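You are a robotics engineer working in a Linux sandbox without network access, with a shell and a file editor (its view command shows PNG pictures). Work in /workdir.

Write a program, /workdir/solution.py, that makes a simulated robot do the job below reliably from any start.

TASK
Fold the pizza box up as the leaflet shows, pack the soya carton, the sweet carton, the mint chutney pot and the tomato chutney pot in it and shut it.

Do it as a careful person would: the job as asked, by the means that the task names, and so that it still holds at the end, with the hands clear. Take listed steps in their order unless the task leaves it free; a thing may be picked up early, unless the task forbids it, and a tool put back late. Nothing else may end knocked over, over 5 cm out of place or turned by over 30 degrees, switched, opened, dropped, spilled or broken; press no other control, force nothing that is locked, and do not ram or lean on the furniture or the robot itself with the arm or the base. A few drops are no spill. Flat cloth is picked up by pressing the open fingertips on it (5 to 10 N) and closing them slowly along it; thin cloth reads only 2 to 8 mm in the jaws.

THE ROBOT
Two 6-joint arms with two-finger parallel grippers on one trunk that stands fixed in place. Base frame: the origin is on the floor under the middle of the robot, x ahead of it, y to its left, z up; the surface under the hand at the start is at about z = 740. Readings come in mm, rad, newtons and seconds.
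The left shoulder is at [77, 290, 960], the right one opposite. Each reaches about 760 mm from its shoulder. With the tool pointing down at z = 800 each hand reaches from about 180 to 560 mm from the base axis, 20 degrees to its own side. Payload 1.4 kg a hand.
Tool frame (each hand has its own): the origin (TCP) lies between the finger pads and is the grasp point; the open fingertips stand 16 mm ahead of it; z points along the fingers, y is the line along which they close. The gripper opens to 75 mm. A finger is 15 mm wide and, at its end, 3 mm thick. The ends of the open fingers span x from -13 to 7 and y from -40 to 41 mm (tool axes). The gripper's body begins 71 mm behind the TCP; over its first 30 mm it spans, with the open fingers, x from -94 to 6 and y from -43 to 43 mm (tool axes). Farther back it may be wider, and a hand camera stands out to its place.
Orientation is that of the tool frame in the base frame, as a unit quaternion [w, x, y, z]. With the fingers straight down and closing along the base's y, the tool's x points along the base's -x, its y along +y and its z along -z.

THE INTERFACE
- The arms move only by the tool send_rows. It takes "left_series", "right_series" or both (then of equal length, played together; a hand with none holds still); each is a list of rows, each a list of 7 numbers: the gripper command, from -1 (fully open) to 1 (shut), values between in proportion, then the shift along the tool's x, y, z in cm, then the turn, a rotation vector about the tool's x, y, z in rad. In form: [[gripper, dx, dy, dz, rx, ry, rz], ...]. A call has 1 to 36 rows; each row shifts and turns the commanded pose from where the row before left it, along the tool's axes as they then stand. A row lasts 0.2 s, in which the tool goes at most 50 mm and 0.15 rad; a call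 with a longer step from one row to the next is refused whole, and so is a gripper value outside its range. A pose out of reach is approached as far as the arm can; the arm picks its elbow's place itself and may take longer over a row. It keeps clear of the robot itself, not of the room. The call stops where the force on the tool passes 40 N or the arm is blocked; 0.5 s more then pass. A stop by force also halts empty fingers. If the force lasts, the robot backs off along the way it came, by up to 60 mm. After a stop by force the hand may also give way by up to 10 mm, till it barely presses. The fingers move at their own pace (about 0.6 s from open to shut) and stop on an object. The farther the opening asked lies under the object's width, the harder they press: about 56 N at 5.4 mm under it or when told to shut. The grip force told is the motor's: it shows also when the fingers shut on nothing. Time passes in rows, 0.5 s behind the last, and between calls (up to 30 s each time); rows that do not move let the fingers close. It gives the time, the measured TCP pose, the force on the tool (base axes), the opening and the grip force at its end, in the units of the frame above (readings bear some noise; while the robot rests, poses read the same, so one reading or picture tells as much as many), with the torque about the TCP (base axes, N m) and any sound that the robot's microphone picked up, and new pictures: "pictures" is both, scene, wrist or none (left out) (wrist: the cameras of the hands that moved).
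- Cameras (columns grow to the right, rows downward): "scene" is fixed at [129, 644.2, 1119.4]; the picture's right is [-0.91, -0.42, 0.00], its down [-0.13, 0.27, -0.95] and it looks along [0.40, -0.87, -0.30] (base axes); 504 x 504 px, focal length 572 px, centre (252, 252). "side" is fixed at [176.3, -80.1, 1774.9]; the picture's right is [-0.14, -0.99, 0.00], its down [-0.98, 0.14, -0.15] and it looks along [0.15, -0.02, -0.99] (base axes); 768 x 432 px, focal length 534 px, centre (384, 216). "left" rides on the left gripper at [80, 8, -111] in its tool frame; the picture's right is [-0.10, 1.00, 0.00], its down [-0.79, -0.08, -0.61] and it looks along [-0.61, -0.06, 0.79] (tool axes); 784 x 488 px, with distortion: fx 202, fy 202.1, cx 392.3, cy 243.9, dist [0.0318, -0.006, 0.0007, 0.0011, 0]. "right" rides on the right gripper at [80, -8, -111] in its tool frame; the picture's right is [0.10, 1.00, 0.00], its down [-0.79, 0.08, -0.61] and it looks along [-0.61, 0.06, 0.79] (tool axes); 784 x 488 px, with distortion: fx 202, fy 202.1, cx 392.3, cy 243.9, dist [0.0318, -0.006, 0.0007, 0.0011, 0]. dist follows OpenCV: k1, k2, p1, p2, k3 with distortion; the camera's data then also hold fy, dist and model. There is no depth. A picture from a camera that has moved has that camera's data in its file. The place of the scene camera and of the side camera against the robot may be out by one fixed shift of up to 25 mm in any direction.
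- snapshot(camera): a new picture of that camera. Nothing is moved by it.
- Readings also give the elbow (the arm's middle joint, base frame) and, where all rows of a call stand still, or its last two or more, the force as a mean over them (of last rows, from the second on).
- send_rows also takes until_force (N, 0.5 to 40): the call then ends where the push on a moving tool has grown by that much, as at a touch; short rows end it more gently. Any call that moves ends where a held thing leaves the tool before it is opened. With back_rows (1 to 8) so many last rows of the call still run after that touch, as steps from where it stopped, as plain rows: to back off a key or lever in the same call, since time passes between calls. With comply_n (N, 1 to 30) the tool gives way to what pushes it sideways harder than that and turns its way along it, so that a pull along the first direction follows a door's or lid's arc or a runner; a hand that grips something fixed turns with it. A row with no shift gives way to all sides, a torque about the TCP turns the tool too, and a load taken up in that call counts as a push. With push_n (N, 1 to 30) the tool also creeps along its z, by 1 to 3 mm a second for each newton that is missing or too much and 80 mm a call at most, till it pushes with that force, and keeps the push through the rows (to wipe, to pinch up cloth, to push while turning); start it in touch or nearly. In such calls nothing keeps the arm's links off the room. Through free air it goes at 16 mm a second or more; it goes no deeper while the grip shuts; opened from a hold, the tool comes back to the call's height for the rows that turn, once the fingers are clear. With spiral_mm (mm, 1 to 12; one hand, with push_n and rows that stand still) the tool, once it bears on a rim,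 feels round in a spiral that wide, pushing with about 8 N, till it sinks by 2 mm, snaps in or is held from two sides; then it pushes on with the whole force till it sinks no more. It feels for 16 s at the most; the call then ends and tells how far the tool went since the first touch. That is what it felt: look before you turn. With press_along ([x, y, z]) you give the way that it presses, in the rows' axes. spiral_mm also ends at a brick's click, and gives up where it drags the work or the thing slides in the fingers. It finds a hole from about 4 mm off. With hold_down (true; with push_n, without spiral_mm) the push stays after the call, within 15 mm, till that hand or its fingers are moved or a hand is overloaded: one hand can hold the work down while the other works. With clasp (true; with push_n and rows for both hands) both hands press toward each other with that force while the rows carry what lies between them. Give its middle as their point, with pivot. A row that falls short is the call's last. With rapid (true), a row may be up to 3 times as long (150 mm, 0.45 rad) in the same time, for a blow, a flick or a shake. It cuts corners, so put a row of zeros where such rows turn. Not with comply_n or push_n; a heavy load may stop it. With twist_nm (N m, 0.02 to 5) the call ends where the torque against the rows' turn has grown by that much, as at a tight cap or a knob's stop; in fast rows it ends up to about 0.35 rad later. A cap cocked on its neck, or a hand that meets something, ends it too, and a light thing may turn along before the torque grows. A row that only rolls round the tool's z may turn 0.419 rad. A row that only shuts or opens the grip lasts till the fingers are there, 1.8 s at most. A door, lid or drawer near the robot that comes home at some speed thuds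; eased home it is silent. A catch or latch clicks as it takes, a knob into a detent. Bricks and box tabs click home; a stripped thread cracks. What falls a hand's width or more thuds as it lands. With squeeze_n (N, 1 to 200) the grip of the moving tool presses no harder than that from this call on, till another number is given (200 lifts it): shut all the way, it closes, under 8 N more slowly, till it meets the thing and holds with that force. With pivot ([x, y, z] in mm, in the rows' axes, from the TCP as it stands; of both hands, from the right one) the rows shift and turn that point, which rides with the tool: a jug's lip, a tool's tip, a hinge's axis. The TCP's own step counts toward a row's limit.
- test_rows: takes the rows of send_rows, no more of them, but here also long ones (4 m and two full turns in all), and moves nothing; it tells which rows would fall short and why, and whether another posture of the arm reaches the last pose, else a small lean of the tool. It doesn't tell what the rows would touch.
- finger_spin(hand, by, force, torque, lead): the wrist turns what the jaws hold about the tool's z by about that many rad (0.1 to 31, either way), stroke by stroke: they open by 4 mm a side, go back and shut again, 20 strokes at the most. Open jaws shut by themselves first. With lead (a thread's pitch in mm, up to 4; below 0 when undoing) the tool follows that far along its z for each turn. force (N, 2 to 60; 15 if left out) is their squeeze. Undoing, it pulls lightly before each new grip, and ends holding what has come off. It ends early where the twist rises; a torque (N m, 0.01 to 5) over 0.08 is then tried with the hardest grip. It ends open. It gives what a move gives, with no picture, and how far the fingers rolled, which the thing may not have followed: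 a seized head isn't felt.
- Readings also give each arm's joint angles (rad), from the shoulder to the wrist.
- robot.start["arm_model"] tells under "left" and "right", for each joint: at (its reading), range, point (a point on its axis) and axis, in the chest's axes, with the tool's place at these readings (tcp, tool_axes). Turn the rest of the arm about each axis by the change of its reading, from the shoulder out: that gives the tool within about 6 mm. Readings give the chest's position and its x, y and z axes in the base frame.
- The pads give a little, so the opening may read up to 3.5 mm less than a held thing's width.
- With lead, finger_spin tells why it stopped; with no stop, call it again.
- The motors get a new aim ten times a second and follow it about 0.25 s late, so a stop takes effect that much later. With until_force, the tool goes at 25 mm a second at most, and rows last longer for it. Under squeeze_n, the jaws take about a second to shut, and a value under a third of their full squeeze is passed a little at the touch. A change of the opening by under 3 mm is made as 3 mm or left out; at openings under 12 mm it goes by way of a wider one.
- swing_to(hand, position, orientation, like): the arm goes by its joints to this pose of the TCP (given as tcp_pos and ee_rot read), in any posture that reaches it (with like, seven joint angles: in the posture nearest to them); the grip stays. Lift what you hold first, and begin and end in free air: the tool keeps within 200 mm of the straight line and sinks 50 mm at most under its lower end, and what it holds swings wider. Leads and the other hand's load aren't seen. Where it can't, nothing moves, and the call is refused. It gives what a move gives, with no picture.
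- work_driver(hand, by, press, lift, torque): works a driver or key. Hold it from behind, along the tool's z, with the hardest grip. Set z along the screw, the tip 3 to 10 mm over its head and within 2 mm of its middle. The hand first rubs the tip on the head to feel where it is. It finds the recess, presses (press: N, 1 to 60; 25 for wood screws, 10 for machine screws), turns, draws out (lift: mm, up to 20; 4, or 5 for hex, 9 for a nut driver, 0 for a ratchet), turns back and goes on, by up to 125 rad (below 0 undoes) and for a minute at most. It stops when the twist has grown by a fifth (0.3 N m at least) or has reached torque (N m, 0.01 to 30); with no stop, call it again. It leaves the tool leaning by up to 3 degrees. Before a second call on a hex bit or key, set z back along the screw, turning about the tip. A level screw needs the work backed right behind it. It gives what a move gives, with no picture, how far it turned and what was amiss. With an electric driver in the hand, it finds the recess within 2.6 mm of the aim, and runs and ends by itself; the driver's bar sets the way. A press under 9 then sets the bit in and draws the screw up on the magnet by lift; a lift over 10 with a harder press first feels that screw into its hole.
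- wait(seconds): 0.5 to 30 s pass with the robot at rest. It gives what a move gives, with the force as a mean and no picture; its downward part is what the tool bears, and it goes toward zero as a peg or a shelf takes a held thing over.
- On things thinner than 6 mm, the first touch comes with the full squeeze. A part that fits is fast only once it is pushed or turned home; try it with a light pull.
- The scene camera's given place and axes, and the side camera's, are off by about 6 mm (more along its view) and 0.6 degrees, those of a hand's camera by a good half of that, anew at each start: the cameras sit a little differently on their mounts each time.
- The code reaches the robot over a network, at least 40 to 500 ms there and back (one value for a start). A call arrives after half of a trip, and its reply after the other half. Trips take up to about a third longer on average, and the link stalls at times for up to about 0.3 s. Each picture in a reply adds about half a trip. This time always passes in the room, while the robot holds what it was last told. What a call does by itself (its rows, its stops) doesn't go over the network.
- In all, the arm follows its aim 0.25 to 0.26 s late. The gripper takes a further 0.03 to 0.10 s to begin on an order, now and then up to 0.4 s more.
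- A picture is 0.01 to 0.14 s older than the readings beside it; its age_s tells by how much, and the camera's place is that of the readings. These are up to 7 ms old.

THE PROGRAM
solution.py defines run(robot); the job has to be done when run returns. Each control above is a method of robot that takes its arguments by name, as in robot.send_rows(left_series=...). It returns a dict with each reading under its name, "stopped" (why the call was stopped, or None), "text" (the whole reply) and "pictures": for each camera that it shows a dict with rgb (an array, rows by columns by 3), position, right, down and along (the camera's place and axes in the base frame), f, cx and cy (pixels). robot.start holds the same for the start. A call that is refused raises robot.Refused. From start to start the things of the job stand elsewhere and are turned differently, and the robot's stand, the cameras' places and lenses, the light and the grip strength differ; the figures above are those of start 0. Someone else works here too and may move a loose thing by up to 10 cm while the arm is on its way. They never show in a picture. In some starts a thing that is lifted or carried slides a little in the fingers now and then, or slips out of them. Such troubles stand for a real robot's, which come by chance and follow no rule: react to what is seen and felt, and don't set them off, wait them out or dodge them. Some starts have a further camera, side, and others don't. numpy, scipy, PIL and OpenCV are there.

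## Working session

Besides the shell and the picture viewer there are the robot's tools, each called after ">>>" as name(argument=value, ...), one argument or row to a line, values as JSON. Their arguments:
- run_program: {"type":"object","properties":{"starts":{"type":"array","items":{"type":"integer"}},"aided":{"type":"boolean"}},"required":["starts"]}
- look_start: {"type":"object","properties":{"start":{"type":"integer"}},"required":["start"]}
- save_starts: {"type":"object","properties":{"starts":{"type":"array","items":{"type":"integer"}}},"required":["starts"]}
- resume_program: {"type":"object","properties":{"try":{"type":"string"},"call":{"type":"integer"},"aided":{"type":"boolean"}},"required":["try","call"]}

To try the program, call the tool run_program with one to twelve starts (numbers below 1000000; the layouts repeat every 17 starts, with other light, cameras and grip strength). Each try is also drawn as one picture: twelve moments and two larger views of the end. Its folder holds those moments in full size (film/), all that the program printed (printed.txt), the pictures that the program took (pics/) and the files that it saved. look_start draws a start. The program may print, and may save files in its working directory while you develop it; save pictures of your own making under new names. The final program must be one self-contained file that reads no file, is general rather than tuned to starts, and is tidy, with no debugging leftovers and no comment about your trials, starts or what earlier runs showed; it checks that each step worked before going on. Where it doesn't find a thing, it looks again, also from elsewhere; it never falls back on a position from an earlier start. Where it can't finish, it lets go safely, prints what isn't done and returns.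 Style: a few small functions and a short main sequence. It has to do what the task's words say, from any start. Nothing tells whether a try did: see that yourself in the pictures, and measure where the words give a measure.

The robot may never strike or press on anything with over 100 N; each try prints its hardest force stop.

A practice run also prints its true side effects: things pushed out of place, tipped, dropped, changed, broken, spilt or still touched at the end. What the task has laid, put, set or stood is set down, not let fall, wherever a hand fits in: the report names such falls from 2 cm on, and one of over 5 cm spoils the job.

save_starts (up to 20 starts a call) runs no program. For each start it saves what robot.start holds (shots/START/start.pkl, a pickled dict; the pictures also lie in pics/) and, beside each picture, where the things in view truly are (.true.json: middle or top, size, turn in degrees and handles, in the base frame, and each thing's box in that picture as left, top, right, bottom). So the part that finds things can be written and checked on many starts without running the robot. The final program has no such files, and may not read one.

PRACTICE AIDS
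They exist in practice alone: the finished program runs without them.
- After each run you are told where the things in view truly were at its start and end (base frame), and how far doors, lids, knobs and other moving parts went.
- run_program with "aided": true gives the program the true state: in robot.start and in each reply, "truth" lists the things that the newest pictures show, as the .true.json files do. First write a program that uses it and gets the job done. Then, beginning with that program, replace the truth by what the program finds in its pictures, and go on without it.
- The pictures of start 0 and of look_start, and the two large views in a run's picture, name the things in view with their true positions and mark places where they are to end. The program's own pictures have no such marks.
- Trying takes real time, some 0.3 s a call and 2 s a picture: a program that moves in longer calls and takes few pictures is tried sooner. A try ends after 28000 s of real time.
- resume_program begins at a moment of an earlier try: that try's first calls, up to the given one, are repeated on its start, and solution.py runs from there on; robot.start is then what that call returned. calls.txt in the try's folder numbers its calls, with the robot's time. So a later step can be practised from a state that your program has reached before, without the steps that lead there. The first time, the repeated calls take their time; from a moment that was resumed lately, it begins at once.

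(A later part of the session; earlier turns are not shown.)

>>> run_program(
  starts=[17,23,28,29,30,32,19,24,27,33],
  aided=true,
)

```text
start 17: the program ran to its end; ended at 141 s after 51 calls; force stops 0; side effects: none; picture: runs/096_start17/film.png
truly, at the start (base frame, mm): pizza box middle [365.0, -182.0, 741.0], turned -157.0 degrees; soya carton middle [414.0, 111.0, 764.0], turned -84.0 degrees; pizza box inside top [366.0, -183.0, 743.0], turned -157.0 degrees; sweet carton middle [493.0, 119.0, 760.0], turned -84.0 degrees; mint chutney pot middle [262.0, 96.0, 763.0], turned -84.0 degrees; tomato chutney pot middle [337.0, 103.0, 763.0], turned -84.0 degrees; pizza box front wall middle [320.0, -74.0, 741.0], turned to -0.0 degrees (shut 90.0, open 0.0); pizza box wall top middle [309.0, -48.0, 741.0], turned to 0.0 degrees (shut 90.0, open 0.0); pizza box right front ear middle [217.0, -116.0, 742.0], turned to 0.0 degrees (shut 90.0, open 0.0); pizza box right side middle [262.0, -225.0, 741.0], turned to 0.0 degrees (shut 90.0, open 0.0); pizza box inner wall middle [299.0, -22.0, 741.0], turned to 0.0 degrees (shut 90.0, open 0.0); snack board middle [377.0, 107.0, 744.0], turned -84.0 degrees; pizza box left front ear middle [423.0, -30.0, 742.0], turned to -0.0 degrees (shut 90.0, open 0.0); pizza box left side middle [468.0, -139.0, 742.0], turned to -0.0 degrees (shut 90.0, open 0.0); pizza box back wall middle [410.0, -289.0, 742.0], turned to 0.3 degrees (shut 90.0, open 0.0); pizza box right back ear middle [307.0, -332.0, 742.0], turned to 0.0 degrees (shut 90.0, open 0.0)
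truly, at the end (base frame, mm): pizza box middle [365.0, -182.0, 741.0], turned -157.0 degrees; soya carton middle [414.0, 111.0, 764.0], turned -84.0 degrees; pizza box inside top [366.0, -183.0, 743.0], turned -157.0 degrees; sweet carton middle [493.0, 119.0, 760.0], turned -84.0 degrees; mint chutney pot middle [262.0, 96.0, 763.0], turned -84.0 degrees; tomato chutney pot middle [337.0, 103.0, 763.0], turned -84.0 degrees; pizza box wall top middle [309.0, -48.0, 741.0], turned to 0.0 degrees (shut 90.0, open 0.0); pizza box inner wall middle [299.0, -22.0, 741.0], turned to 0.0 degrees (shut 90.0, open 0.0); pizza box front wall middle [320.0, -74.0, 741.0], turned to -0.0 degrees (shut 90.0, open 0.0); pizza box left front ear middle [423.0, -30.0, 742.0], turned to -0.0 degrees (shut 90.0, open 0.0); snack board middle [377.0, 107.0, 744.0], turned -84.0 degrees; pizza box left side middle [468.0, -139.0, 742.0], turned to -0.0 degrees (shut 90.0, open 0.0); pizza box right front ear middle [217.0, -116.0, 742.0], turned to 0.0 degrees (shut 90.0, open 0.0); pizza box right lid wing middle [361.0, -434.0, 743.0], turned to -0.0 degrees (shut 90.0, open 0.0); pizza box right back ear middle [307.0, -332.0, 742.0], turned to 0.0 degrees (shut 90.0, open 0.0); pizza box right side middle [262.0, -225.0, 741.0], turned to 0.0 degrees (shut 90.0, open 0.0)
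truly, parts that move: pizza box front wall turns from 90 (shut) to 0 (open) degrees: -0 at the start, -0 to -0 on the way, -0 at the end; pizza box wall top turns from 90 (shut) to 0 (open) degrees: 0 at the start, 0 to 0 on the way, 0 at the end; pizza box right front ear turns from 90 (shut) to 0 (open) degrees: 0 at the start, 0 to 0 on the way, 0 at the end; pizza box right side turns from 90 (shut) to 0 (open) degrees: 0 at the start, 0 to 0 on the way, 0 at the end; pizza box inner wall turns from 90 (shut) to 0 (open) degrees: 0 at the start, 0 to 0 on the way, 0 at the end; pizza box left front ear turns from 90 (shut) to 0 (open) degrees: -0 at the start, -0 to -0 on the way, -0 at the end; pizza box left side turns from 90 (shut) to 0 (open) degrees: -0 at the start, -0 to -0 on the way, -0 at the end; pizza box back wall turns from 90 (shut) to 0 (open) degrees: 0.3 at the start, 0.3 to 0.3 on the way, 0.3 at the end

start 23: the program ran to its end; ended at 1184 s after 534 calls; force stops 0; side effects: none; picture: runs/096_start23/film.png
truly, at the start (base frame, mm): pizza box middle [413.0, -58.0, 741.0], turned 172.0 degrees; soya carton middle [421.0, 239.0, 764.0], turned -88.0 degrees; pizza box inside top [413.0, -60.0, 743.0], turned 172.0 degrees; sweet carton middle [500.0, 241.0, 760.0], turned -88.0 degrees; mint chutney pot middle [268.0, 234.0, 763.0], turned -88.0 degrees; tomato chutney pot middle [343.0, 236.0, 763.0], turned -88.0 degrees; pizza box right side middle [303.0, -43.0, 741.0], turned to 0.0 degrees (shut 90.0, open 0.0); pizza box right front ear middle [319.0, 74.0, 741.0], turned to -0.0 degrees (shut 90.0, open 0.0); snack board middle [383.0, 237.0, 744.0], turned -88.0 degrees; pizza box right back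 ear middle [287.0, -158.0, 741.0], turned to 0.0 degrees (shut 90.0, open 0.0); pizza box front wall middle [430.0, 57.0, 741.0], turned to -0.0 degrees (shut 90.0, open 0.0); pizza box back wall middle [397.0, -174.0, 741.0], turned to -0.0 degrees (shut 90.0, open 0.0); pizza box wall top middle [434.0, 85.0, 741.0], turned to -0.0 degrees (shut 90.0, open 0.0); pizza box inner wall middle [438.0, 113.0, 741.0], turned to 0.0 degrees (shut 90.0, open 0.0); pizza box right lid wing middle [280.0, -273.0, 741.0], turned to 0.0 degrees (shut 90.0, open 0.0); pizza box left side middle [524.0, -74.0, 741.0], turned to 0.0 degrees (shut 90.0, open 0.0)
truly, at the end (base frame, mm): pizza box middle [371.0, -85.0, 741.0], turned -174.0 degrees; soya carton middle [414.0, -105.0, 759.0], turned -84.0 degrees; pizza box inside top [371.0, -87.0, 743.0], turned -174.0 degrees; sweet carton middle [336.0, -135.0, 755.0], turned 6.0 degrees; mint chutney pot middle [356.0, -49.0, 758.0], turned 6.0 degrees; tomato chutney pot middle [322.0, -86.0, 758.0], turned 98.0 degrees; pizza box lid middle [371.0, -90.0, 788.0], turned to 91.9 degrees (shut 90.0, open 0.0); pizza box wall top middle [361.0, 3.0, 791.0], turned to 90.8 degrees (shut 90.0, open 0.0); pizza box right lid wing middle [289.0, -97.0, 769.0], turned to 87.9 degrees (shut 90.0, open 0.0); pizza box right side middle [285.0, -95.0, 767.0], turned to 89.4 degrees (shut 90.0, open 0.0); pizza box right front ear middle [304.0, -4.0, 767.0], turned to 89.6 degrees (shut 90.0, open 0.0); pizza box inner wall middle [362.0, -1.0, 767.0], turned to 88.4 degrees (shut 90.0, open 0.0); pizza box lid flap middle [362.0, -5.0, 764.0], turned to 88.4 degrees (shut 90.0, open 0.0); pizza box front wall middle [361.0, 6.0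, 767.0], turned to 89.4 degrees (shut 90.0, open 0.0); pizza box right back ear middle [322.0, -180.0, 767.0], turned to 89.8 degrees (shut 90.0, open 0.0); pizza box left front ear middle [418.0, 9.0, 767.0], turned to 89.6 degrees (shut 90.0, open 0.0)
truly, parts that move: pizza box right side turns from 90 (shut) to 0 (open) degrees: 0 at the start, 0 to 139.3 on the way, 89.4 at the end; pizza box right front ear turns from 90 (shut) to 0 (open) degrees: -0 at the start, -9.5 to 159.6 on the way, 89.6 at the end; pizza box right back ear turns from 90 (shut) to 0 (open) degrees: 0 at the start, -9.5 to 160.6 on the way, 89.8 at the end; pizza box front wall turns from 90 (shut) to 0 (open) degrees: -0 at the start, -0 to 91 on the way, 89.4 at the end; pizza box back wall turns from 90 (shut) to 0 (open) degrees: -0 at the start, -0.7 to 90.3 on the way, 90.3 at the end; pizza box wall top turns from 90 (shut) to 0 (open) degrees: -0 at the start, -0 to 98.4 on the way, 90.8 at the end; pizza box inner wall turns from 90 (shut) to 0 (open) degrees: 0 at the start, 0 to 108.7 on the way, 88.4 at the end; pizza box right lid wing turns from 90 (shut) to 0 (open) degrees: 0 at the start, 0 to 168.2 on the way, 87.9 at the end

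start 28: the program ran to its end; ended at 1265 s after 597 calls; force stops 0; side effects: none; picture: runs/096_start28/film.png
truly, at the start (base frame, mm): pizza box middle [470.0, -152.0, 741.0], turned 162.0 degrees; soya carton middle [472.0, 148.0, 764.0], turned -75.0 degrees; pizza box inside top [469.0, -153.0, 743.0], turned 162.0 degrees; sweet carton middle [548.0, 168.0, 760.0], turned -75.0 degrees; mint chutney pot middle [324.0, 108.0, 763.0], turned -75.0 degrees; tomato chutney pot middle [397.0, 128.0, 763.0], turned -75.0 degrees; pizza box right side middle [364.0, -117.0, 741.0], turned to 0.0 degrees (shut 90.0, open 0.0); pizza box right front ear middle [400.0, -5.0, 741.0], turned to -0.0 degrees (shut 90.0, open 0.0); snack board middle [435.0, 138.0, 744.0], turned -75.0 degrees; pizza box right back ear middle [328.0, -227.0, 741.0], turned to 0.0 degrees (shut 90.0, open 0.0); pizza box front wall middle [506.0, -41.0, 741.0], turned to -0.0 degrees (shut 90.0, open 0.0); pizza box wall top middle [515.0, -14.0, 741.0], turned to -0.0 degrees (shut 90.0, open 0.0); pizza box back wall middle [433.0, -263.0, 741.0], turned to -0.0 degrees (shut 90.0, open 0.0); pizza box inner wall middle [524.0, 13.0, 741.0], turned to 0.0 degrees (shut 90.0, open 0.0); pizza box right lid wing middle [301.0, -340.0, 741.0], turned to 0.0 degrees (shut 90.0, open 0.0); pizza box lid middle [398.0, -368.0, 741.0], turned to 0.0 degrees (shut 90.0, open 0.0)
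truly, at the end (base frame, mm): pizza box middle [375.0, -97.0, 741.0], turned -176.0 degrees; soya carton middle [416.0, -117.0, 759.0], turned -86.0 degrees; pizza box inside top [375.0, -99.0, 743.0], turned -176.0 degrees; sweet carton middle [338.0, -144.0, 755.0], turned 3.0 degrees; mint chutney pot middle [361.0, -61.0, 758.0], turned 18.0 degrees; tomato chutney pot middle [326.0, -97.0, 758.0], turned -160.0 degrees; pizza box lid middle [375.0, -103.0, 788.0], turned to 93.1 degrees (shut 90.0, open 0.0); pizza box wall top middle [369.0, -9.0, 792.0], turned to 90.3 degrees (shut 90.0, open 0.0); pizza box right lid wing middle [293.0, -105.0, 769.0], turned to 87.9 degrees (shut 90.0, open 0.0); pizza box right side middle [288.0, -102.0, 767.0], turned to 89.5 degrees (shut 90.0, open 0.0); pizza box right front ear middle [312.0, -12.0, 767.0], turned to 89.6 degrees (shut 90.0, open 0.0); pizza box inner wall middle [370.0, -12.0, 767.0], turned to 88.9 degrees (shut 90.0, open 0.0); pizza box lid flap middle [370.0, -16.0, 764.0], turned to 87.0 degrees (shut 90.0, open 0.0); pizza box front wall middle [369.0, -5.0, 767.0], turned to 89.4 degrees (shut 90.0, open 0.0); pizza box right back ear middle [322.0, -189.0, 767.0], turned to 90.0 degrees (shut 90.0, open 0.0); pizza box left front ear middle [427.0, -5.0, 767.0], turned to 89.6 degrees (shut 90.0, open 0.0)
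truly, parts that move: pizza box right side turns from 90 (shut) to 0 (open) degrees: 0 at the start, 0 to 141.6 on the way, 89.5 at the end; pizza box right front ear turns from 90 (shut) to 0 (open) degrees: -0 at the start, -14.3 to 156.3 on the way, 89.6 at the end; pizza box right back ear turns from 90 (shut) to 0 (open) degrees: 0 at the start, -14.3 to 155.9 on the way, 90 at the end; pizza box front wall turns from 90 (shut) to 0 (open) degrees: -0 at the start, -0 to 90.7 on the way, 89.4 at the end; pizza box wall top turns from 90 (shut) to 0 (open) degrees: -0 at the start, -0 to 98.2 on the way, 90.3 at the end; pizza box back wall turns from 90 (shut) to 0 (open) degrees: -0 at the start, -0.3 to 89.1 on the way, 89.1 at the end; pizza box inner wall turns from 90 (shut) to 0 (open) degrees: 0 at the start, 0 to 109 on the way, 88.9 at the end; pizza box right lid wing turns from 90 (shut) to 0 (open) degrees: 0 at the start, 0 to 164.8 on the way, 87.9 at the end

start 29: the program ran to its end; ended at 1133 s after 559 calls; force stops 1, the hardest at 40 N; side effects: none; picture: runs/096_start29/film.png
truly, at the start (base frame, mm): pizza box middle [515.0, -134.0, 741.0], turned 162.0 degrees; soya carton middle [425.0, 301.0, 764.0], turned 63.0 degrees; pizza box inside top [515.0, -136.0, 743.0], turned 162.0 degrees; sweet carton middle [355.0, 337.0, 760.0], turned 63.0 degrees; mint chutney pot middle [561.0, 231.0, 763.0], turned 63.0 degrees; tomato chutney pot middle [495.0, 265.0, 763.0], turned 63.0 degrees; snack board middle [459.0, 284.0, 744.0], turned 63.0 degrees; pizza box right side middle [409.0, -100.0, 741.0], turned to 0.0 degrees (shut 90.0, open 0.0); pizza box right front ear middle [444.0, 12.0, 741.0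], turned to -0.0 degrees (shut 90.0, open 0.0); pizza box right back ear middle [374.0, -211.0, 741.0], turned to 0.0 degrees (shut 90.0, open 0.0); pizza box front wall middle [550.0, -23.0, 741.0], turned to -0.0 degrees (shut 90.0, open 0.0); pizza box right lid wing middle [349.0, -324.0, 741.0], turned to 0.0 degrees (shut 90.0, open 0.0); pizza box inner wall middle [567.0, 31.0, 741.0], turned to 0.0 degrees (shut 90.0, open 0.0); pizza box back wall middle [480.0, -245.0, 741.0], turned to -0.0 degrees (shut 90.0, open 0.0); pizza box wall top middle [559.0, 4.0, 741.0], turned to -0.0 degrees (shut 90.0, open 0.0); pizza box lid middle [447.0, -352.0, 741.0], turned to 0.0 degrees (shut 90.0, open 0.0)
truly, at the end (base frame, mm): pizza box middle [373.0, -102.0, 741.0], turned -175.0 degrees; soya carton middle [414.0, -124.0, 759.0], turned -86.0 degrees; pizza box inside top [373.0, -103.0, 743.0], turned -175.0 degrees; sweet carton middle [339.0, -152.0, 755.0], turned 4.0 degrees; mint chutney pot middle [360.0, -66.0, 758.0], turned 67.0 degrees; tomato chutney pot middle [328.0, -100.0, 758.0], turned -49.0 degrees; pizza box lid middle [373.0, -106.0, 790.0], turned to 90.6 degrees (shut 90.0, open 0.0); pizza box wall top middle [365.0, -13.0, 792.0], turned to 88.7 degrees (shut 90.0, open 0.0); pizza box right lid wing middle [290.0, -110.0, 770.0], turned to 87.8 degrees (shut 90.0, open 0.0); pizza box right side middle [286.0, -109.0, 767.0], turned to 89.3 degrees (shut 90.0, open 0.0); pizza box right front ear middle [308.0, -18.0, 767.0], turned to 89.6 degrees (shut 90.0, open 0.0); pizza box lid flap middle [366.0, -20.0, 768.0], turned to 89.7 degrees (shut 90.0, open 0.0); pizza box inner wall middle [366.0, -17.0, 767.0], turned to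 90.5 degrees (shut 90.0, open 0.0); pizza box front wall middle [365.0, -10.0, 767.0], turned to 89.4 degrees (shut 90.0, open 0.0); pizza box right back ear middle [321.0, -194.0, 767.0], turned to 89.9 degrees (shut 90.0, open 0.0); pizza box left front ear middle [423.0, -9.0, 767.0], turned to 89.6 degrees (shut 90.0, open 0.0)
truly, parts that move: pizza box right side turns from 90 (shut) to 0 (open) degrees: 0 at the start, 0 to 140.4 on the way, 89.3 at the end; pizza box right front ear turns from 90 (shut) to 0 (open) degrees: -0 at the start, -11.6 to 157.4 on the way, 89.6 at the end; pizza box right back ear turns from 90 (shut) to 0 (open) degrees: 0 at the start, -11.6 to 160.9 on the way, 89.9 at the end; pizza box front wall turns from 90 (shut) to 0 (open) degrees: -0 at the start, -0 to 90.7 on the way, 89.4 at the end; pizza box right lid wing turns from 90 (shut) to 0 (open) degrees: 0 at the start, 0 to 168.4 on the way, 87.8 at the end; pizza box inner wall turns from 90 (shut) to 0 (open) degrees: 0 at the start, 0 to 110.4 on the way, 90.5 at the end; pizza box back wall turns from 90 (shut) to 0 (open) degrees: -0 at the start, -0.4 to 90.4 on the way, 90.4 at the end; pizza box wall top turns from 90 (shut) to 0 (open) degrees: -0 at the start, -0 to 98.6 on the way, 88.7 at the end

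start 30: the program ran to its end; ended at 1470 s after 692 calls; force stops 0; side effects: none; picture: runs/096_start30/film.png
truly, at the start (base frame, mm): pizza box middle [392.0, -180.0, 741.0], turned -172.0 degrees; soya carton middle [381.0, 186.0, 764.0], turned -101.0 degrees; pizza box inside top [393.0, -182.0, 743.0], turned -172.0 degrees; sweet carton middle [459.0, 171.0, 760.0], turned -101.0 degrees; mint chutney pot middle [231.0, 216.0, 763.0], turned -101.0 degrees; tomato chutney pot middle [305.0, 201.0, 763.0], turned -101.0 degrees; snack board middle [344.0, 194.0, 744.0], turned -101.0 degrees; pizza box right front ear middle [266.0, -79.0, 741.0], turned to -0.0 degrees (shut 90.0, open 0.0); pizza box right side middle [282.0, -195.0, 741.0], turned to 0.0 degrees (shut 90.0, open 0.0); pizza box front wall middle [376.0, -64.0, 741.0], turned to -0.0 degrees (shut 90.0, open 0.0); pizza box wall top middle [373.0, -36.0, 741.0], turned to -0.0 degrees (shut 90.0, open 0.0); pizza box inner wall middle [369.0, -9.0, 741.0], turned to 0.0 degrees (shut 90.0, open 0.0); pizza box right back ear middle [298.0, -310.0, 741.0], turned to 0.0 degrees (shut 90.0, open 0.0); pizza box back wall middle [408.0, -296.0, 741.0], turned to -0.0 degrees (shut 90.0, open 0.0); pizza box left front ear middle [487.0, -48.0, 741.0], turned to -0.0 degrees (shut 90.0, open 0.0); pizza box left side middle [503.0, -165.0, 741.0], turned to 0.0 degrees (shut 90.0, open 0.0)
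truly, at the end (base frame, mm): pizza box middle [369.0, -103.0, 741.0], turned -174.0 degrees; soya carton middle [410.0, -120.0, 759.0], turned -84.0 degrees; pizza box inside top [369.0, -105.0, 743.0], turned -174.0 degrees; sweet carton middle [329.0, -154.0, 755.0], turned 6.0 degrees; mint chutney pot middle [353.0, -69.0, 758.0], turned -97.0 degrees; tomato chutney pot middle [321.0, -102.0, 758.0], turned -124.0 degrees; pizza box lid middle [369.0, -110.0, 789.0], turned to 94.2 degrees (shut 90.0, open 0.0); pizza box wall top middle [360.0, -15.0, 792.0], turned to 89.1 degrees (shut 90.0, open 0.0); pizza box right lid wing middle [287.0, -115.0, 769.0], turned to 87.9 degrees (shut 90.0, open 0.0); pizza box right side middle [282.0, -111.0, 767.0], turned to 89.6 degrees (shut 90.0, open 0.0); pizza box right front ear middle [303.0, -21.0, 767.0], turned to 89.6 degrees (shut 90.0, open 0.0); pizza box inner wall middle [360.0, -19.0, 767.0], turned to 90.0 degrees (shut 90.0, open 0.0); pizza box lid flap middle [361.0, -23.0, 765.0], turned to 85.5 degrees (shut 90.0, open 0.0); pizza box front wall middle [360.0, -12.0, 767.0], turned to 89.4 degrees (shut 90.0, open 0.0); pizza box right back ear middle [319.0, -197.0, 767.0], turned to 89.4 degrees (shut 90.0, open 0.0); pizza box left front ear middle [417.0, -9.0, 767.0], turned to 89.6 degrees (shut 90.0, open 0.0)
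truly, parts that move: pizza box right front ear turns from 90 (shut) to 0 (open) degrees: -0 at the start, -17.7 to 147.9 on the way, 89.6 at the end; pizza box right side turns from 90 (shut) to 0 (open) degrees: 0 at the start, 0 to 142.8 on the way, 89.6 at the end; pizza box front wall turns from 90 (shut) to 0 (open) degrees: -0 at the start, -0 to 90.6 on the way, 89.4 at the end; pizza box wall top turns from 90 (shut) to 0 (open) degrees: -0 at the start, -0 to 98.1 on the way, 89.1 at the end; pizza box inner wall turns from 90 (shut) to 0 (open) degrees: 0 at the start, 0 to 108.8 on the way, 90 at the end; pizza box right back ear turns from 90 (shut) to 0 (open) degrees: 0 at the start, -17.7 to 154.6 on the way, 89.4 at the end; pizza box back wall turns from 90 (shut) to 0 (open) degrees: -0 at the start, -0.7 to 90.2 on the way, 87.6 at the end; pizza box left front ear turns from 90 (shut) to 0 (open) degrees: -0 at the start, -12.2 to 170.5 on the way, 89.6 at the end

start 32: the program ran to its end; ended at 1483 s after 675 calls; force stops 1, the hardest at 40 N; side effects: none; picture: runs/096_start32/film.png
truly, at the start (base frame, mm): pizza box middle [478.0, -81.0, 742.0], turned -168.0 degrees; soya carton middle [466.0, 235.0, 764.0], turned -86.0 degrees; pizza box inside top [479.0, -83.0, 743.0], turned -168.0 degrees; sweet carton middle [545.0, 240.0, 760.0], turned -86.0 degrees; mint chutney pot middle [314.0, 224.0, 763.0], turned -86.0 degrees; tomato chutney pot middle [389.0, 229.0, 763.0], turned -86.0 degrees; pizza box right side middle [369.0, -104.0, 742.0], turned to 0.1 degrees (shut 90.0, open 0.0); pizza box right front ear middle [345.0, 11.0, 742.0], turned to 0.0 degrees (shut 90.0, open 0.0); pizza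 box right back ear middle [393.0, -218.0, 742.0], turned to -0.0 degrees (shut 90.0, open 0.0); pizza box front wall middle [454.0, 33.0, 742.0], turned to -0.0 degrees (shut 90.0, open 0.0); pizza box back wall middle [503.0, -195.0, 742.0], turned to 0.1 degrees (shut 90.0, open 0.0); pizza box wall top middle [448.0, 61.0, 742.0], turned to -0.0 degrees (shut 90.0, open 0.0); pizza box inner wall middle [443.0, 88.0, 742.0], turned to -0.0 degrees (shut 90.0, open 0.0); pizza box right lid wing middle [427.0, -328.0, 742.0], turned to -0.0 degrees (shut 90.0, open 0.0); pizza box left side middle [588.0, -58.0, 742.0], turned to -0.0 degrees (shut 90.0, open 0.0); pizza box lid middle [526.0, -304.0, 742.0], turned to 0.0 degrees (shut 90.0, open 0.0)
truly, at the end (base frame, mm): pizza box middle [386.0, -92.0, 741.0], turned -174.0 degrees; soya carton middle [432.0, -113.0, 759.0], turned -84.0 degrees; pizza box inside top [386.0, -94.0, 743.0], turned -174.0 degrees; sweet carton middle [356.0, -137.0, 755.0], turned 6.0 degrees; mint chutney pot middle [375.0, -58.0, 758.0], turned 7.0 degrees; tomato chutney pot middle [338.0, -94.0, 758.0], turned -141.0 degrees; pizza box lid middle [387.0, -97.0, 788.0], turned to 92.5 degrees (shut 90.0, open 0.0); pizza box wall top middle [377.0, -4.0, 792.0], turned to 90.4 degrees (shut 90.0, open 0.0); pizza box right lid wing middle [304.0, -103.0, 769.0], turned to 87.9 degrees (shut 90.0, open 0.0); pizza box right side middle [300.0, -101.0, 767.0], turned to 89.5 degrees (shut 90.0, open 0.0); pizza box right front ear middle [320.0, -10.0, 767.0], turned to 89.6 degrees (shut 90.0, open 0.0); pizza box inner wall middle [378.0, -8.0, 767.0], turned to 88.8 degrees (shut 90.0, open 0.0); pizza box lid flap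 middle [378.0, -11.0, 764.0], turned to 87.6 degrees (shut 90.0, open 0.0); pizza box front wall middle [377.0, -1.0, 767.0], turned to 89.4 degrees (shut 90.0, open 0.0); pizza box left front ear middle [435.0, 2.0, 767.0], turned to 89.6 degrees (shut 90.0, open 0.0); pizza box right back ear middle [337.0, -186.0, 767.0], turned to 89.6 degrees (shut 90.0, open 0.0)
truly, parts that move: pizza box right side turns from 90 (shut) to 0 (open) degrees: 0.1 at the start, 0.1 to 140.2 on the way, 89.5 at the end; pizza box right front ear turns from 90 (shut) to 0 (open) degrees: 0 at the start, -11 to 156.3 on the way, 89.6 at the end; pizza box right back ear turns from 90 (shut) to 0 (open) degrees: -0 at the start, -11 to 157.5 on the way, 89.6 at the end; pizza box front wall turns from 90 (shut) to 0 (open) degrees: -0 at the start, -0 to 90.8 on the way, 89.4 at the end; pizza box back wall turns from 90 (shut) to 0 (open) degrees: 0.1 at the start, -0.7 to 89.7 on the way, 89.7 at the end; pizza box wall top turns from 90 (shut) to 0 (open) degrees: -0 at the start, -0 to 98.2 on the way, 90.4 at the end; pizza box inner wall turns from 90 (shut) to 0 (open) degrees: -0 at the start, -0 to 108.8 on the way, 88.8 at the end; pizza box right lid wing turns from 90 (shut) to 0 (open) degrees: -0 at the start, -0 to 163.9 on the way, 87.9 at the end

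start 19: the program ran to its end; ended at 1363 s after 620 calls; force stops 0; side effects: none; picture: runs/096_start19/film.png
truly, at the start (base frame, mm): pizza box middle [366.0, 5.0, 741.0], turned 162.0 degrees; soya carton middle [419.0, 304.0, 764.0], turned -80.0 degrees; pizza box inside top [366.0, 3.0, 743.0], turned 162.0 degrees; sweet carton middle [497.0, 319.0, 760.0], turned -80.0 degrees; mint chutney pot middle [268.0, 277.0, 763.0], turned -80.0 degrees; tomato chutney pot middle [342.0, 290.0, 763.0], turned -80.0 degrees; pizza box right side middle [260.0, 40.0, 741.0], turned to 0.0 degrees (shut 90.0, open 0.0); pizza box right back ear middle [224.0, -71.0, 741.0], turned to 0.0 degrees (shut 90.0, open 0.0); pizza box back wall middle [330.0, -106.0, 741.0], turned to -0.0 degrees (shut 90.0, open 0.0); pizza box right front ear middle [296.0, 151.0, 741.0], turned to -0.0 degrees (shut 90.0, open 0.0); pizza box front wall middle [402.0, 116.0, 741.0], turned to -0.0 degrees (shut 90.0, open 0.0); pizza box wall top middle [411.0, 143.0, 741.0], turned to -0.0 degrees (shut 90.0, open 0.0); pizza box left side middle [472.0, -29.0, 741.0], turned to 0.0 degrees (shut 90.0, open 0.0); pizza box right lid wing middle [198.0, -184.0, 741.0], turned to 0.0 degrees (shut 90.0, open 0.0); snack board middle [381.0, 298.0, 744.0], turned -80.0 degrees; pizza box inner wall middle [420.0, 170.0, 741.0], turned to 0.0 degrees (shut 90.0, open 0.0)
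truly, at the end (base frame, mm): pizza box middle [360.0, -94.0, 741.0], turned -177.0 degrees; soya carton middle [401.0, -119.0, 759.0], turned -87.0 degrees; pizza box inside top [360.0, -95.0, 743.0], turned -177.0 degrees; sweet carton middle [325.0, -146.0, 755.0], turned 3.0 degrees; mint chutney pot middle [345.0, -59.0, 758.0], turned 12.0 degrees; tomato chutney pot middle [311.0, -93.0, 758.0], turned 105.0 degrees; pizza box lid middle [360.0, -99.0, 788.0], turned to 92.2 degrees (shut 90.0, open 0.0); pizza box wall top middle [355.0, -5.0, 792.0], turned to 90.5 degrees (shut 90.0, open 0.0); pizza box right lid wing middle [277.0, -100.0, 769.0], turned to 87.9 degrees (shut 90.0, open 0.0); pizza box right side middle [273.0, -98.0, 767.0], turned to 89.4 degrees (shut 90.0, open 0.0); pizza box right front ear middle [298.0, -8.0, 767.0], turned to 89.6 degrees (shut 90.0, open 0.0); pizza box inner wall middle [356.0, -9.0, 767.0], turned to 88.7 degrees (shut 90.0, open 0.0); pizza box lid flap middle [356.0, -13.0, 764.0], turned to 88.0 degrees (shut 90.0, open 0.0); pizza box front wall middle [355.0, -2.0, 767.0], turned to 89.4 degrees (shut 90.0, open 0.0); pizza box right back ear middle [306.0, -185.0, 767.0], turned to 89.6 degrees (shut 90.0, open 0.0); pizza box left front ear middle [413.0, -3.0, 767.0], turned to 89.6 degrees (shut 90.0, open 0.0)
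truly, parts that move: pizza box right side turns from 90 (shut) to 0 (open) degrees: 0 at the start, 0 to 139.4 on the way, 89.4 at the end; pizza box right back ear turns from 90 (shut) to 0 (open) degrees: 0 at the start, -9.7 to 163.9 on the way, 89.6 at the end; pizza box back wall turns from 90 (shut) to 0 (open) degrees: -0 at the start, -1.1 to 90 on the way, 90 at the end; pizza box right front ear turns from 90 (shut) to 0 (open) degrees: -0 at the start, -9.8 to 159.9 on the way, 89.6 at the end; pizza box front wall turns from 90 (shut) to 0 (open) degrees: -0 at the start, -0 to 91.2 on the way, 89.4 at the end; pizza box wall top turns from 90 (shut) to 0 (open) degrees: -0 at the start, -0 to 97.1 on the way, 90.5 at the end; pizza box left side turns from 90 (shut) to 0 (open) degrees: 0 at the start, 0 to 142.2 on the way, 89.7 at the end; pizza box right lid wing turns from 90 (shut) to 0 (open) degrees: 0 at the start, 0 to 166.3 on the way, 87.9 at the end

start 24: the program ran to its end; ended at 164 s after 51 calls; force stops 0; side effects: none; picture: runs/096_start24/film.png
truly, at the start (base frame, mm): pizza box middle [480.0, -217.0, 741.0], turned 163.0 degrees; soya carton middle [484.0, 93.0, 764.0], turned -85.0 degrees; pizza box inside top [479.0, -219.0, 743.0], turned 163.0 degrees; sweet carton middle [563.0, 100.0, 760.0], turned -85.0 degrees; mint chutney pot middle [332.0, 79.0, 763.0], turned -85.0 degrees; tomato chutney pot middle [406.0, 85.0, 763.0], turned -85.0 degrees; pizza box right side middle [373.0, -185.0, 741.0], turned to 0.0 degrees (shut 90.0, open 0.0); snack board middle [446.0, 89.0, 744.0], turned -85.0 degrees; pizza box right front ear middle [407.0, -72.0, 741.0], turned to -0.0 degrees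 (shut 90.0, open 0.0); pizza box right back ear middle [339.0, -296.0, 741.0], turned to 0.0 degrees (shut 90.0, open 0.0); pizza box front wall middle [513.0, -105.0, 741.0], turned to -0.0 degrees (shut 90.0, open 0.0); pizza box back wall middle [446.0, -329.0, 741.0], turned to -0.0 degrees (shut 90.0, open 0.0); pizza box wall top middle [522.0, -78.0, 741.0], turned to -0.0 degrees (shut 90.0, open 0.0); pizza box right lid wing middle [315.0, -409.0, 741.0], turned to 0.0 degrees (shut 90.0, open 0.0); pizza box inner wall middle [530.0, -51.0, 741.0], turned to 0.0 degrees (shut 90.0, open 0.0); pizza box lid middle [414.0, -436.0, 741.0], turned to 0.0 degrees (shut 90.0, open 0.0)
truly, at the end (base frame, mm): pizza box middle [480.0, -217.0, 741.0], turned 163.0 degrees; soya carton middle [484.0, 93.0, 764.0], turned -85.0 degrees; pizza box inside top [479.0, -219.0, 743.0], turned 163.0 degrees; sweet carton middle [563.0, 100.0, 760.0], turned -85.0 degrees; mint chutney pot middle [332.0, 79.0, 763.0], turned -85.0 degrees; tomato chutney pot middle [406.0, 85.0, 763.0], turned -85.0 degrees; pizza box right front ear middle [407.0, -72.0, 741.0], turned to -0.0 degrees (shut 90.0, open 0.0); snack board middle [446.0, 89.0, 744.0], turned -85.0 degrees; pizza box right side middle [373.0, -185.0, 741.0], turned to 0.0 degrees (shut 90.0, open 0.0); pizza box right lid wing middle [315.0, -409.0, 741.0], turned to 0.0 degrees (shut 90.0, open 0.0); pizza box wall top middle [522.0, -78.0, 741.0], turned to -0.0 degrees (shut 90.0, open 0.0); pizza box inner wall middle [530.0, -51.0, 741.0], turned to 0.0 degrees (shut 90.0, open 0.0); pizza box front wall middle [513.0, -105.0, 741.0], turned to -0.0 degrees (shut 90.0, open 0.0); pizza box right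 back ear middle [339.0, -296.0, 741.0], turned to 0.0 degrees (shut 90.0, open 0.0); pizza box lid middle [414.0, -436.0, 741.0], turned to 0.0 degrees (shut 90.0, open 0.0); pizza box lid flap middle [383.0, -538.0, 741.0], turned to 0.0 degrees (shut 90.0, open 0.0)
truly, parts that move: pizza box right side turns from 90 (shut) to 0 (open) degrees: 0 at the start, 0 to 0 on the way, 0 at the end; pizza box right front ear turns from 90 (shut) to 0 (open) degrees: -0 at the start, -0 to -0 on the way, -0 at the end; pizza box right back ear turns from 90 (shut) to 0 (open) degrees: 0 at the start, 0 to 0 on the way, 0 at the end; pizza box front wall turns from 90 (shut) to 0 (open) degrees: -0 at the start, -0 to -0 on the way, -0 at the end; pizza box back wall turns from 90 (shut) to 0 (open) degrees: -0 at the start, -0 to -0 on the way, -0 at the end; pizza box wall top turns from 90 (shut) to 0 (open) degrees: -0 at the start, -0 to -0 on the way, -0 at the end; pizza box right lid wing turns from 90 (shut) to 0 (open) degrees: 0 at the start, 0 to 0 on the way, 0 at the end; pizza box inner wall turns from 90 (shut) to 0 (open) degrees: 0 at the start, 0 to 0 on the way, 0 at the end

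start 27: the program ran to its end; ended at 1195 s after 568 calls; force stops 0; side effects: none; picture: runs/096_start27/film.png
truly, at the start (base frame, mm): pizza box middle [432.0, -262.0, 741.0], turned 174.0 degrees; soya carton middle [418.0, 85.0, 764.0], turned -94.0 degrees; pizza box inside top [432.0, -264.0, 743.0], turned 174.0 degrees; sweet carton middle [497.0, 80.0, 760.0], turned -94.0 degrees; mint chutney pot middle [266.0, 95.0, 763.0], turned -94.0 degrees; tomato chutney pot middle [340.0, 90.0, 763.0], turned -94.0 degrees; pizza box right front ear middle [334.0, -134.0, 741.0], turned to -0.0 degrees (shut 90.0, open 0.0); pizza box right side middle [321.0, -251.0, 741.0], turned to 0.0 degrees (shut 90.0, open 0.0); pizza box front wall middle [445.0, -146.0, 741.0], turned to -0.0 degrees (shut 90.0, open 0.0); pizza box wall top middle [448.0, -118.0, 741.0], turned to -0.0 degrees (shut 90.0, open 0.0); pizza box inner wall middle [451.0, -90.0, 741.0], turned to 0.0 degrees (shut 90.0, open 0.0); pizza box right back ear middle [309.0, -366.0, 741.0], turned to 0.0 degrees (shut 90.0, open 0.0); snack board middle [380.0, 88.0, 744.0], turned -94.0 degrees; pizza box left front ear middle [556.0, -157.0, 741.0], turned to -0.0 degrees (shut 90.0, open 0.0); pizza box back wall middle [420.0, -378.0, 741.0], turned to -0.0 degrees (shut 90.0, open 0.0); pizza box left side middle [543.0, -274.0, 741.0], turned to 0.0 degrees (shut 90.0, open 0.0)
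truly, at the end (base frame, mm): pizza box middle [367.0, -90.0, 741.0], turned -172.0 degrees; soya carton middle [410.0, -108.0, 759.0], turned -82.0 degrees; pizza box inside top [368.0, -91.0, 743.0], turned -172.0 degrees; sweet carton middle [337.0, -141.0, 755.0], turned 8.0 degrees; mint chutney pot middle [351.0, -52.0, 758.0], turned 1.0 degrees; tomato chutney pot middle [320.0, -92.0, 758.0], turned -145.0 degrees; pizza box lid middle [368.0, -94.0, 790.0], turned to 90.8 degrees (shut 90.0, open 0.0); pizza box wall top middle [355.0, -2.0, 792.0], turned to 89.2 degrees (shut 90.0, open 0.0); pizza box right lid wing middle [286.0, -103.0, 770.0], turned to 87.9 degrees (shut 90.0, open 0.0); pizza box right side middle [281.0, -101.0, 767.0], turned to 89.3 degrees (shut 90.0, open 0.0); pizza box right front ear middle [298.0, -10.0, 767.0], turned to 89.6 degrees (shut 90.0, open 0.0); pizza box lid flap middle [356.0, -9.0, 767.0], turned to 89.5 degrees (shut 90.0, open 0.0); pizza box inner wall middle [356.0, -6.0, 767.0], turned to 90.0 degrees (shut 90.0, open 0.0); pizza box front wall middle [355.0, 1.0, 767.0], turned to 89.4 degrees (shut 90.0, open 0.0); pizza box right back ear middle [321.0, -185.0, 767.0], turned to 89.9 degrees (shut 90.0, open 0.0); pizza box left front ear middle [412.0, 6.0, 767.0], turned to 89.6 degrees (shut 90.0, open 0.0)
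truly, parts that move: pizza box right front ear turns from 90 (shut) to 0 (open) degrees: -0 at the start, -7.1 to 156.1 on the way, 89.6 at the end; pizza box right side turns from 90 (shut) to 0 (open) degrees: 0 at the start, 0 to 138.5 on the way, 89.3 at the end; pizza box front wall turns from 90 (shut) to 0 (open) degrees: -0 at the start, -0 to 90.7 on the way, 89.4 at the end; pizza box wall top turns from 90 (shut) to 0 (open) degrees: -0 at the start, -0 to 98.1 on the way, 89.2 at the end; pizza box inner wall turns from 90 (shut) to 0 (open) degrees: 0 at the start, 0 to 109.1 on the way, 90 at the end; pizza box right back ear turns from 90 (shut) to 0 (open) degrees: 0 at the start, -7.1 to 157.2 on the way, 89.9 at the end; pizza box left front ear turns from 90 (shut) to 0 (open) degrees: -0 at the start, -12.1 to 172 on the way, 89.6 at the end; pizza box back wall turns from 90 (shut) to 0 (open) degrees: -0 at the start, -0.9 to 90.4 on the way, 90.4 at the end

start 33: the program ran to its end; ended at 1113 s after 583 calls; force stops 0; side effects: none; picture: runs/096_start33/film.png
truly, at the start (base frame, mm): pizza box middle [329.0, -75.0, 741.0], turned -177.0 degrees; soya carton middle [413.0, 297.0, 764.0], turned 156.0 degrees; pizza box inside top [330.0, -77.0, 743.0], turned -177.0 degrees; sweet carton middle [381.0, 225.0, 760.0], turned 156.0 degrees; mint chutney pot middle [476.0, 436.0, 763.0], turned 156.0 degrees; tomato chutney pot middle [445.0, 368.0, 763.0], turned 156.0 degrees; pizza box front wall middle [324.0, 42.0, 741.0], turned to -0.0 degrees (shut 90.0, open 0.0); pizza box right side middle [218.0, -80.0, 741.0], turned to 0.0 degrees (shut 90.0, open 0.0); pizza box right front ear middle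 [213.0, 37.0, 741.0], turned to -0.0 degrees (shut 90.0, open 0.0); pizza box wall top middle [323.0, 70.0, 741.0], turned to -0.0 degrees (shut 90.0, open 0.0); pizza box inner wall middle [322.0, 98.0, 741.0], turned to 0.0 degrees (shut 90.0, open 0.0); pizza box left side middle [441.0, -70.0, 741.0], turned to 0.0 degrees (shut 90.0, open 0.0); pizza box left front ear middle [436.0, 47.0, 741.0], turned to -0.0 degrees (shut 90.0, open 0.0); pizza box back wall middle [335.0, -192.0, 741.0], turned to -0.0 degrees (shut 90.0, open 0.0); pizza box right back ear middle [223.0, -196.0, 741.0], turned to 0.0 degrees (shut 90.0, open 0.0); pizza box left back ear middle [446.0, -186.0, 741.0], turned to 0.0 degrees (shut 90.0, open 0.0)
truly, at the end (base frame, mm): pizza box middle [381.0, -94.0, 741.0], turned -177.0 degrees; soya carton middle [423.0, -113.0, 759.0], turned 93.0 degrees; pizza box inside top [381.0, -95.0, 743.0], turned -177.0 degrees; sweet carton middle [344.0, -140.0, 755.0], turned -177.0 degrees; mint chutney pot middle [365.0, -55.0, 758.0], turned 126.0 degrees; tomato chutney pot middle [334.0, -89.0, 758.0], turned 39.0 degrees; pizza box lid middle [381.0, -99.0, 789.0], turned to 91.8 degrees (shut 90.0, open 0.0); pizza box wall top middle [376.0, -5.0, 792.0], turned to 90.4 degrees (shut 90.0, open 0.0); pizza box right lid wing middle [298.0, -100.0, 769.0], turned to 87.9 degrees (shut 90.0, open 0.0); pizza box right side middle [294.0, -98.0, 767.0], turned to 89.4 degrees (shut 90.0, open 0.0); pizza box right front ear middle [319.0, -8.0, 767.0], turned to 89.6 degrees (shut 90.0, open 0.0); pizza box inner wall middle [376.0, -9.0, 767.0], turned to 88.8 degrees (shut 90.0, open 0.0); pizza box lid flap middle [377.0, -12.0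, 766.0], turned to 88.3 degrees (shut 90.0, open 0.0); pizza box front wall middle [376.0, -2.0, 767.0], turned to 89.4 degrees (shut 90.0, open 0.0); pizza box left front ear middle [433.0, -2.0, 767.0], turned to 89.6 degrees (shut 90.0, open 0.0); pizza box right back ear middle [327.0, -185.0, 767.0], turned to 89.6 degrees (shut 90.0, open 0.0)
truly, parts that move: pizza box front wall turns from 90 (shut) to 0 (open) degrees: -0 at the start, -0 to 91 on the way, 89.4 at the end; pizza box right side turns from 90 (shut) to 0 (open) degrees: 0 at the start, 0 to 138.6 on the way, 89.4 at the end; pizza box right front ear turns from 90 (shut) to 0 (open) degrees: -0 at the start, -8.1 to 154 on the way, 89.6 at the end; pizza box wall top turns from 90 (shut) to 0 (open) degrees: -0 at the start, -0 to 98.4 on the way, 90.4 at the end; pizza box inner wall turns from 90 (shut) to 0 (open) degrees: 0 at the start, 0 to 109.5 on the way, 88.8 at the end; pizza box left side turns from 90 (shut) to 0 (open) degrees: 0 at the start, 0 to 140.5 on the way, 90 at the end; pizza box left front ear turns from 90 (shut) to 0 (open) degrees: -0 at the start, -11.4 to 172 on the way, 89.6 at the end; pizza box back wall turns from 90 (shut) to 0 (open) degrees: -0 at the start, -0.6 to 89.8 on the way, 89.8 at the end
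```

```bash
cd /workdir; cat > brief <<'E'
#!/bin/bash
cd /workdir; for d in runs/$(printf %03d $1)_*; do echo -n "${d#runs/}: "; grep -E 'MISHAP|EXC|===|shut\?|##|With the|way home' $d/printed.txt | grep -v 'heard\|left the tool' | sed -E 's/^([0-9]+) === ([0-9]).*/\1=\2/; s/ +/ /g' | cut -c1-90 | tr '\n' '|'; echo; done
E
chmod +x brief; ./brief 96
```

```text
096_start17: 7 MISHAP the sweet carton was not found box(365,-182,0,203,0)|18 MISHAP the sweet carton was not found |29 MISHAP the sweet carton was not found |40 MISHAP the sweet carton was not found |51 MISHAP the sweet carton was not found |EXC Stuck('the sweet carton was not found') ['experiment:1891', 'persist:1780', 'find_thin|
096_start19: 59=0|61=1|146=2|242=3|285=4|334=5|458=6|488=7|597=8|620 shut? [381, 381] 0.00 90.1 88.9 be+=90 back=90|620=9|
096_start23: 36=0|38=1|111=2|201=3|240=4|282=5|398=6|426=7|516=8|534 shut? [377, 377] 0.00 90.9 88.7 be+=90 back=90 be-=90|534=9|
096_start24: 7 MISHAP the sweet carton was not found box(480,-217,0,163,0)|18 MISHAP the sweet carton was not found |29 MISHAP the sweet carton was not found |40 MISHAP the sweet carton was not found |51 MISHAP the sweet carton was not found |EXC Stuck('the sweet carton was not found') ['experiment:1891', 'persist:1780', 'find_thin|
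096_start27: 37=0|39=1|141=2|234=3|270=4|327=5|430=6|460=7|547=8|568 shut? [285, 287] 0.00 91.2 88.0 be+=90 back=90 side-=89|568=9|
096_start28: 46=0|48=1|119=2|208=3|246=4|300=5|435=6|476=7|576=8|597 shut? [384, 384] 0.00 90.1 89.4 be+=90 back=89|597=9|
096_start29: 62=0|64=1|138=2|235=3|270=4| ## stopped 322 row 1 (left hand): the force on the tool passed its limit at 40 N (the rea|322 MISHAP stopped in row 1 (left hand): the force on the tool passed its limit at 40 N (t|329=5|428=6|453=7|540=8|559 shut? [383, 382] 0.00 91.1 88.1 be+=90 back=90 be-=90|559=9|
096_start30: 35=0|37=1|170=2|261=3|301=4|356=5|466=6|495=7|568=8|586 shut? [276, 0] 0.21 87.6 91.4 be+=90 back=90 be-=90|586 MISHAP the lid does not stay shut |612 shut? [285, 0] 0.17 86.6 92.1 back=88|612 MISHAP the lid does not stay shut |637 shut? [280, 0] 0.25 86.1 92.9 |637 MISHAP the lid does not stay shut |663 shut? [285, 0] 0.24 86.5 92.5 |663 MISHAP the lid does not stay shut |692 shut? [286, 0] 0.25 86.8 92.3 |692 MISHAP the lid does not stay shut |EXC Stuck('the lid does not stay shut') ['experiment:1891', 'persist:1780', 'shut_lid:1749|
096_start32:  ## stopped 20 row 3 (right hand): the force on the tool passed its limit at 40 N (the rea|20 MISHAP stopped in row 3 (right hand): the force on the tool passed its limit at 40 N (t|68=0|86=1|161=2|258=3|295=4|363=5|462=6|495=7|655=8|675 shut? [327, 331] 0.00 89.9 89.4 be+=90 back=90 be-=90|675=9|
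096_start33: 47=0|49=1|124=2|218=3|258=4|315=5|428=6|466=7|562=8|583 shut? [382, 382] 0.00 90.7 88.7 back=90 be+=90|583=9|
```

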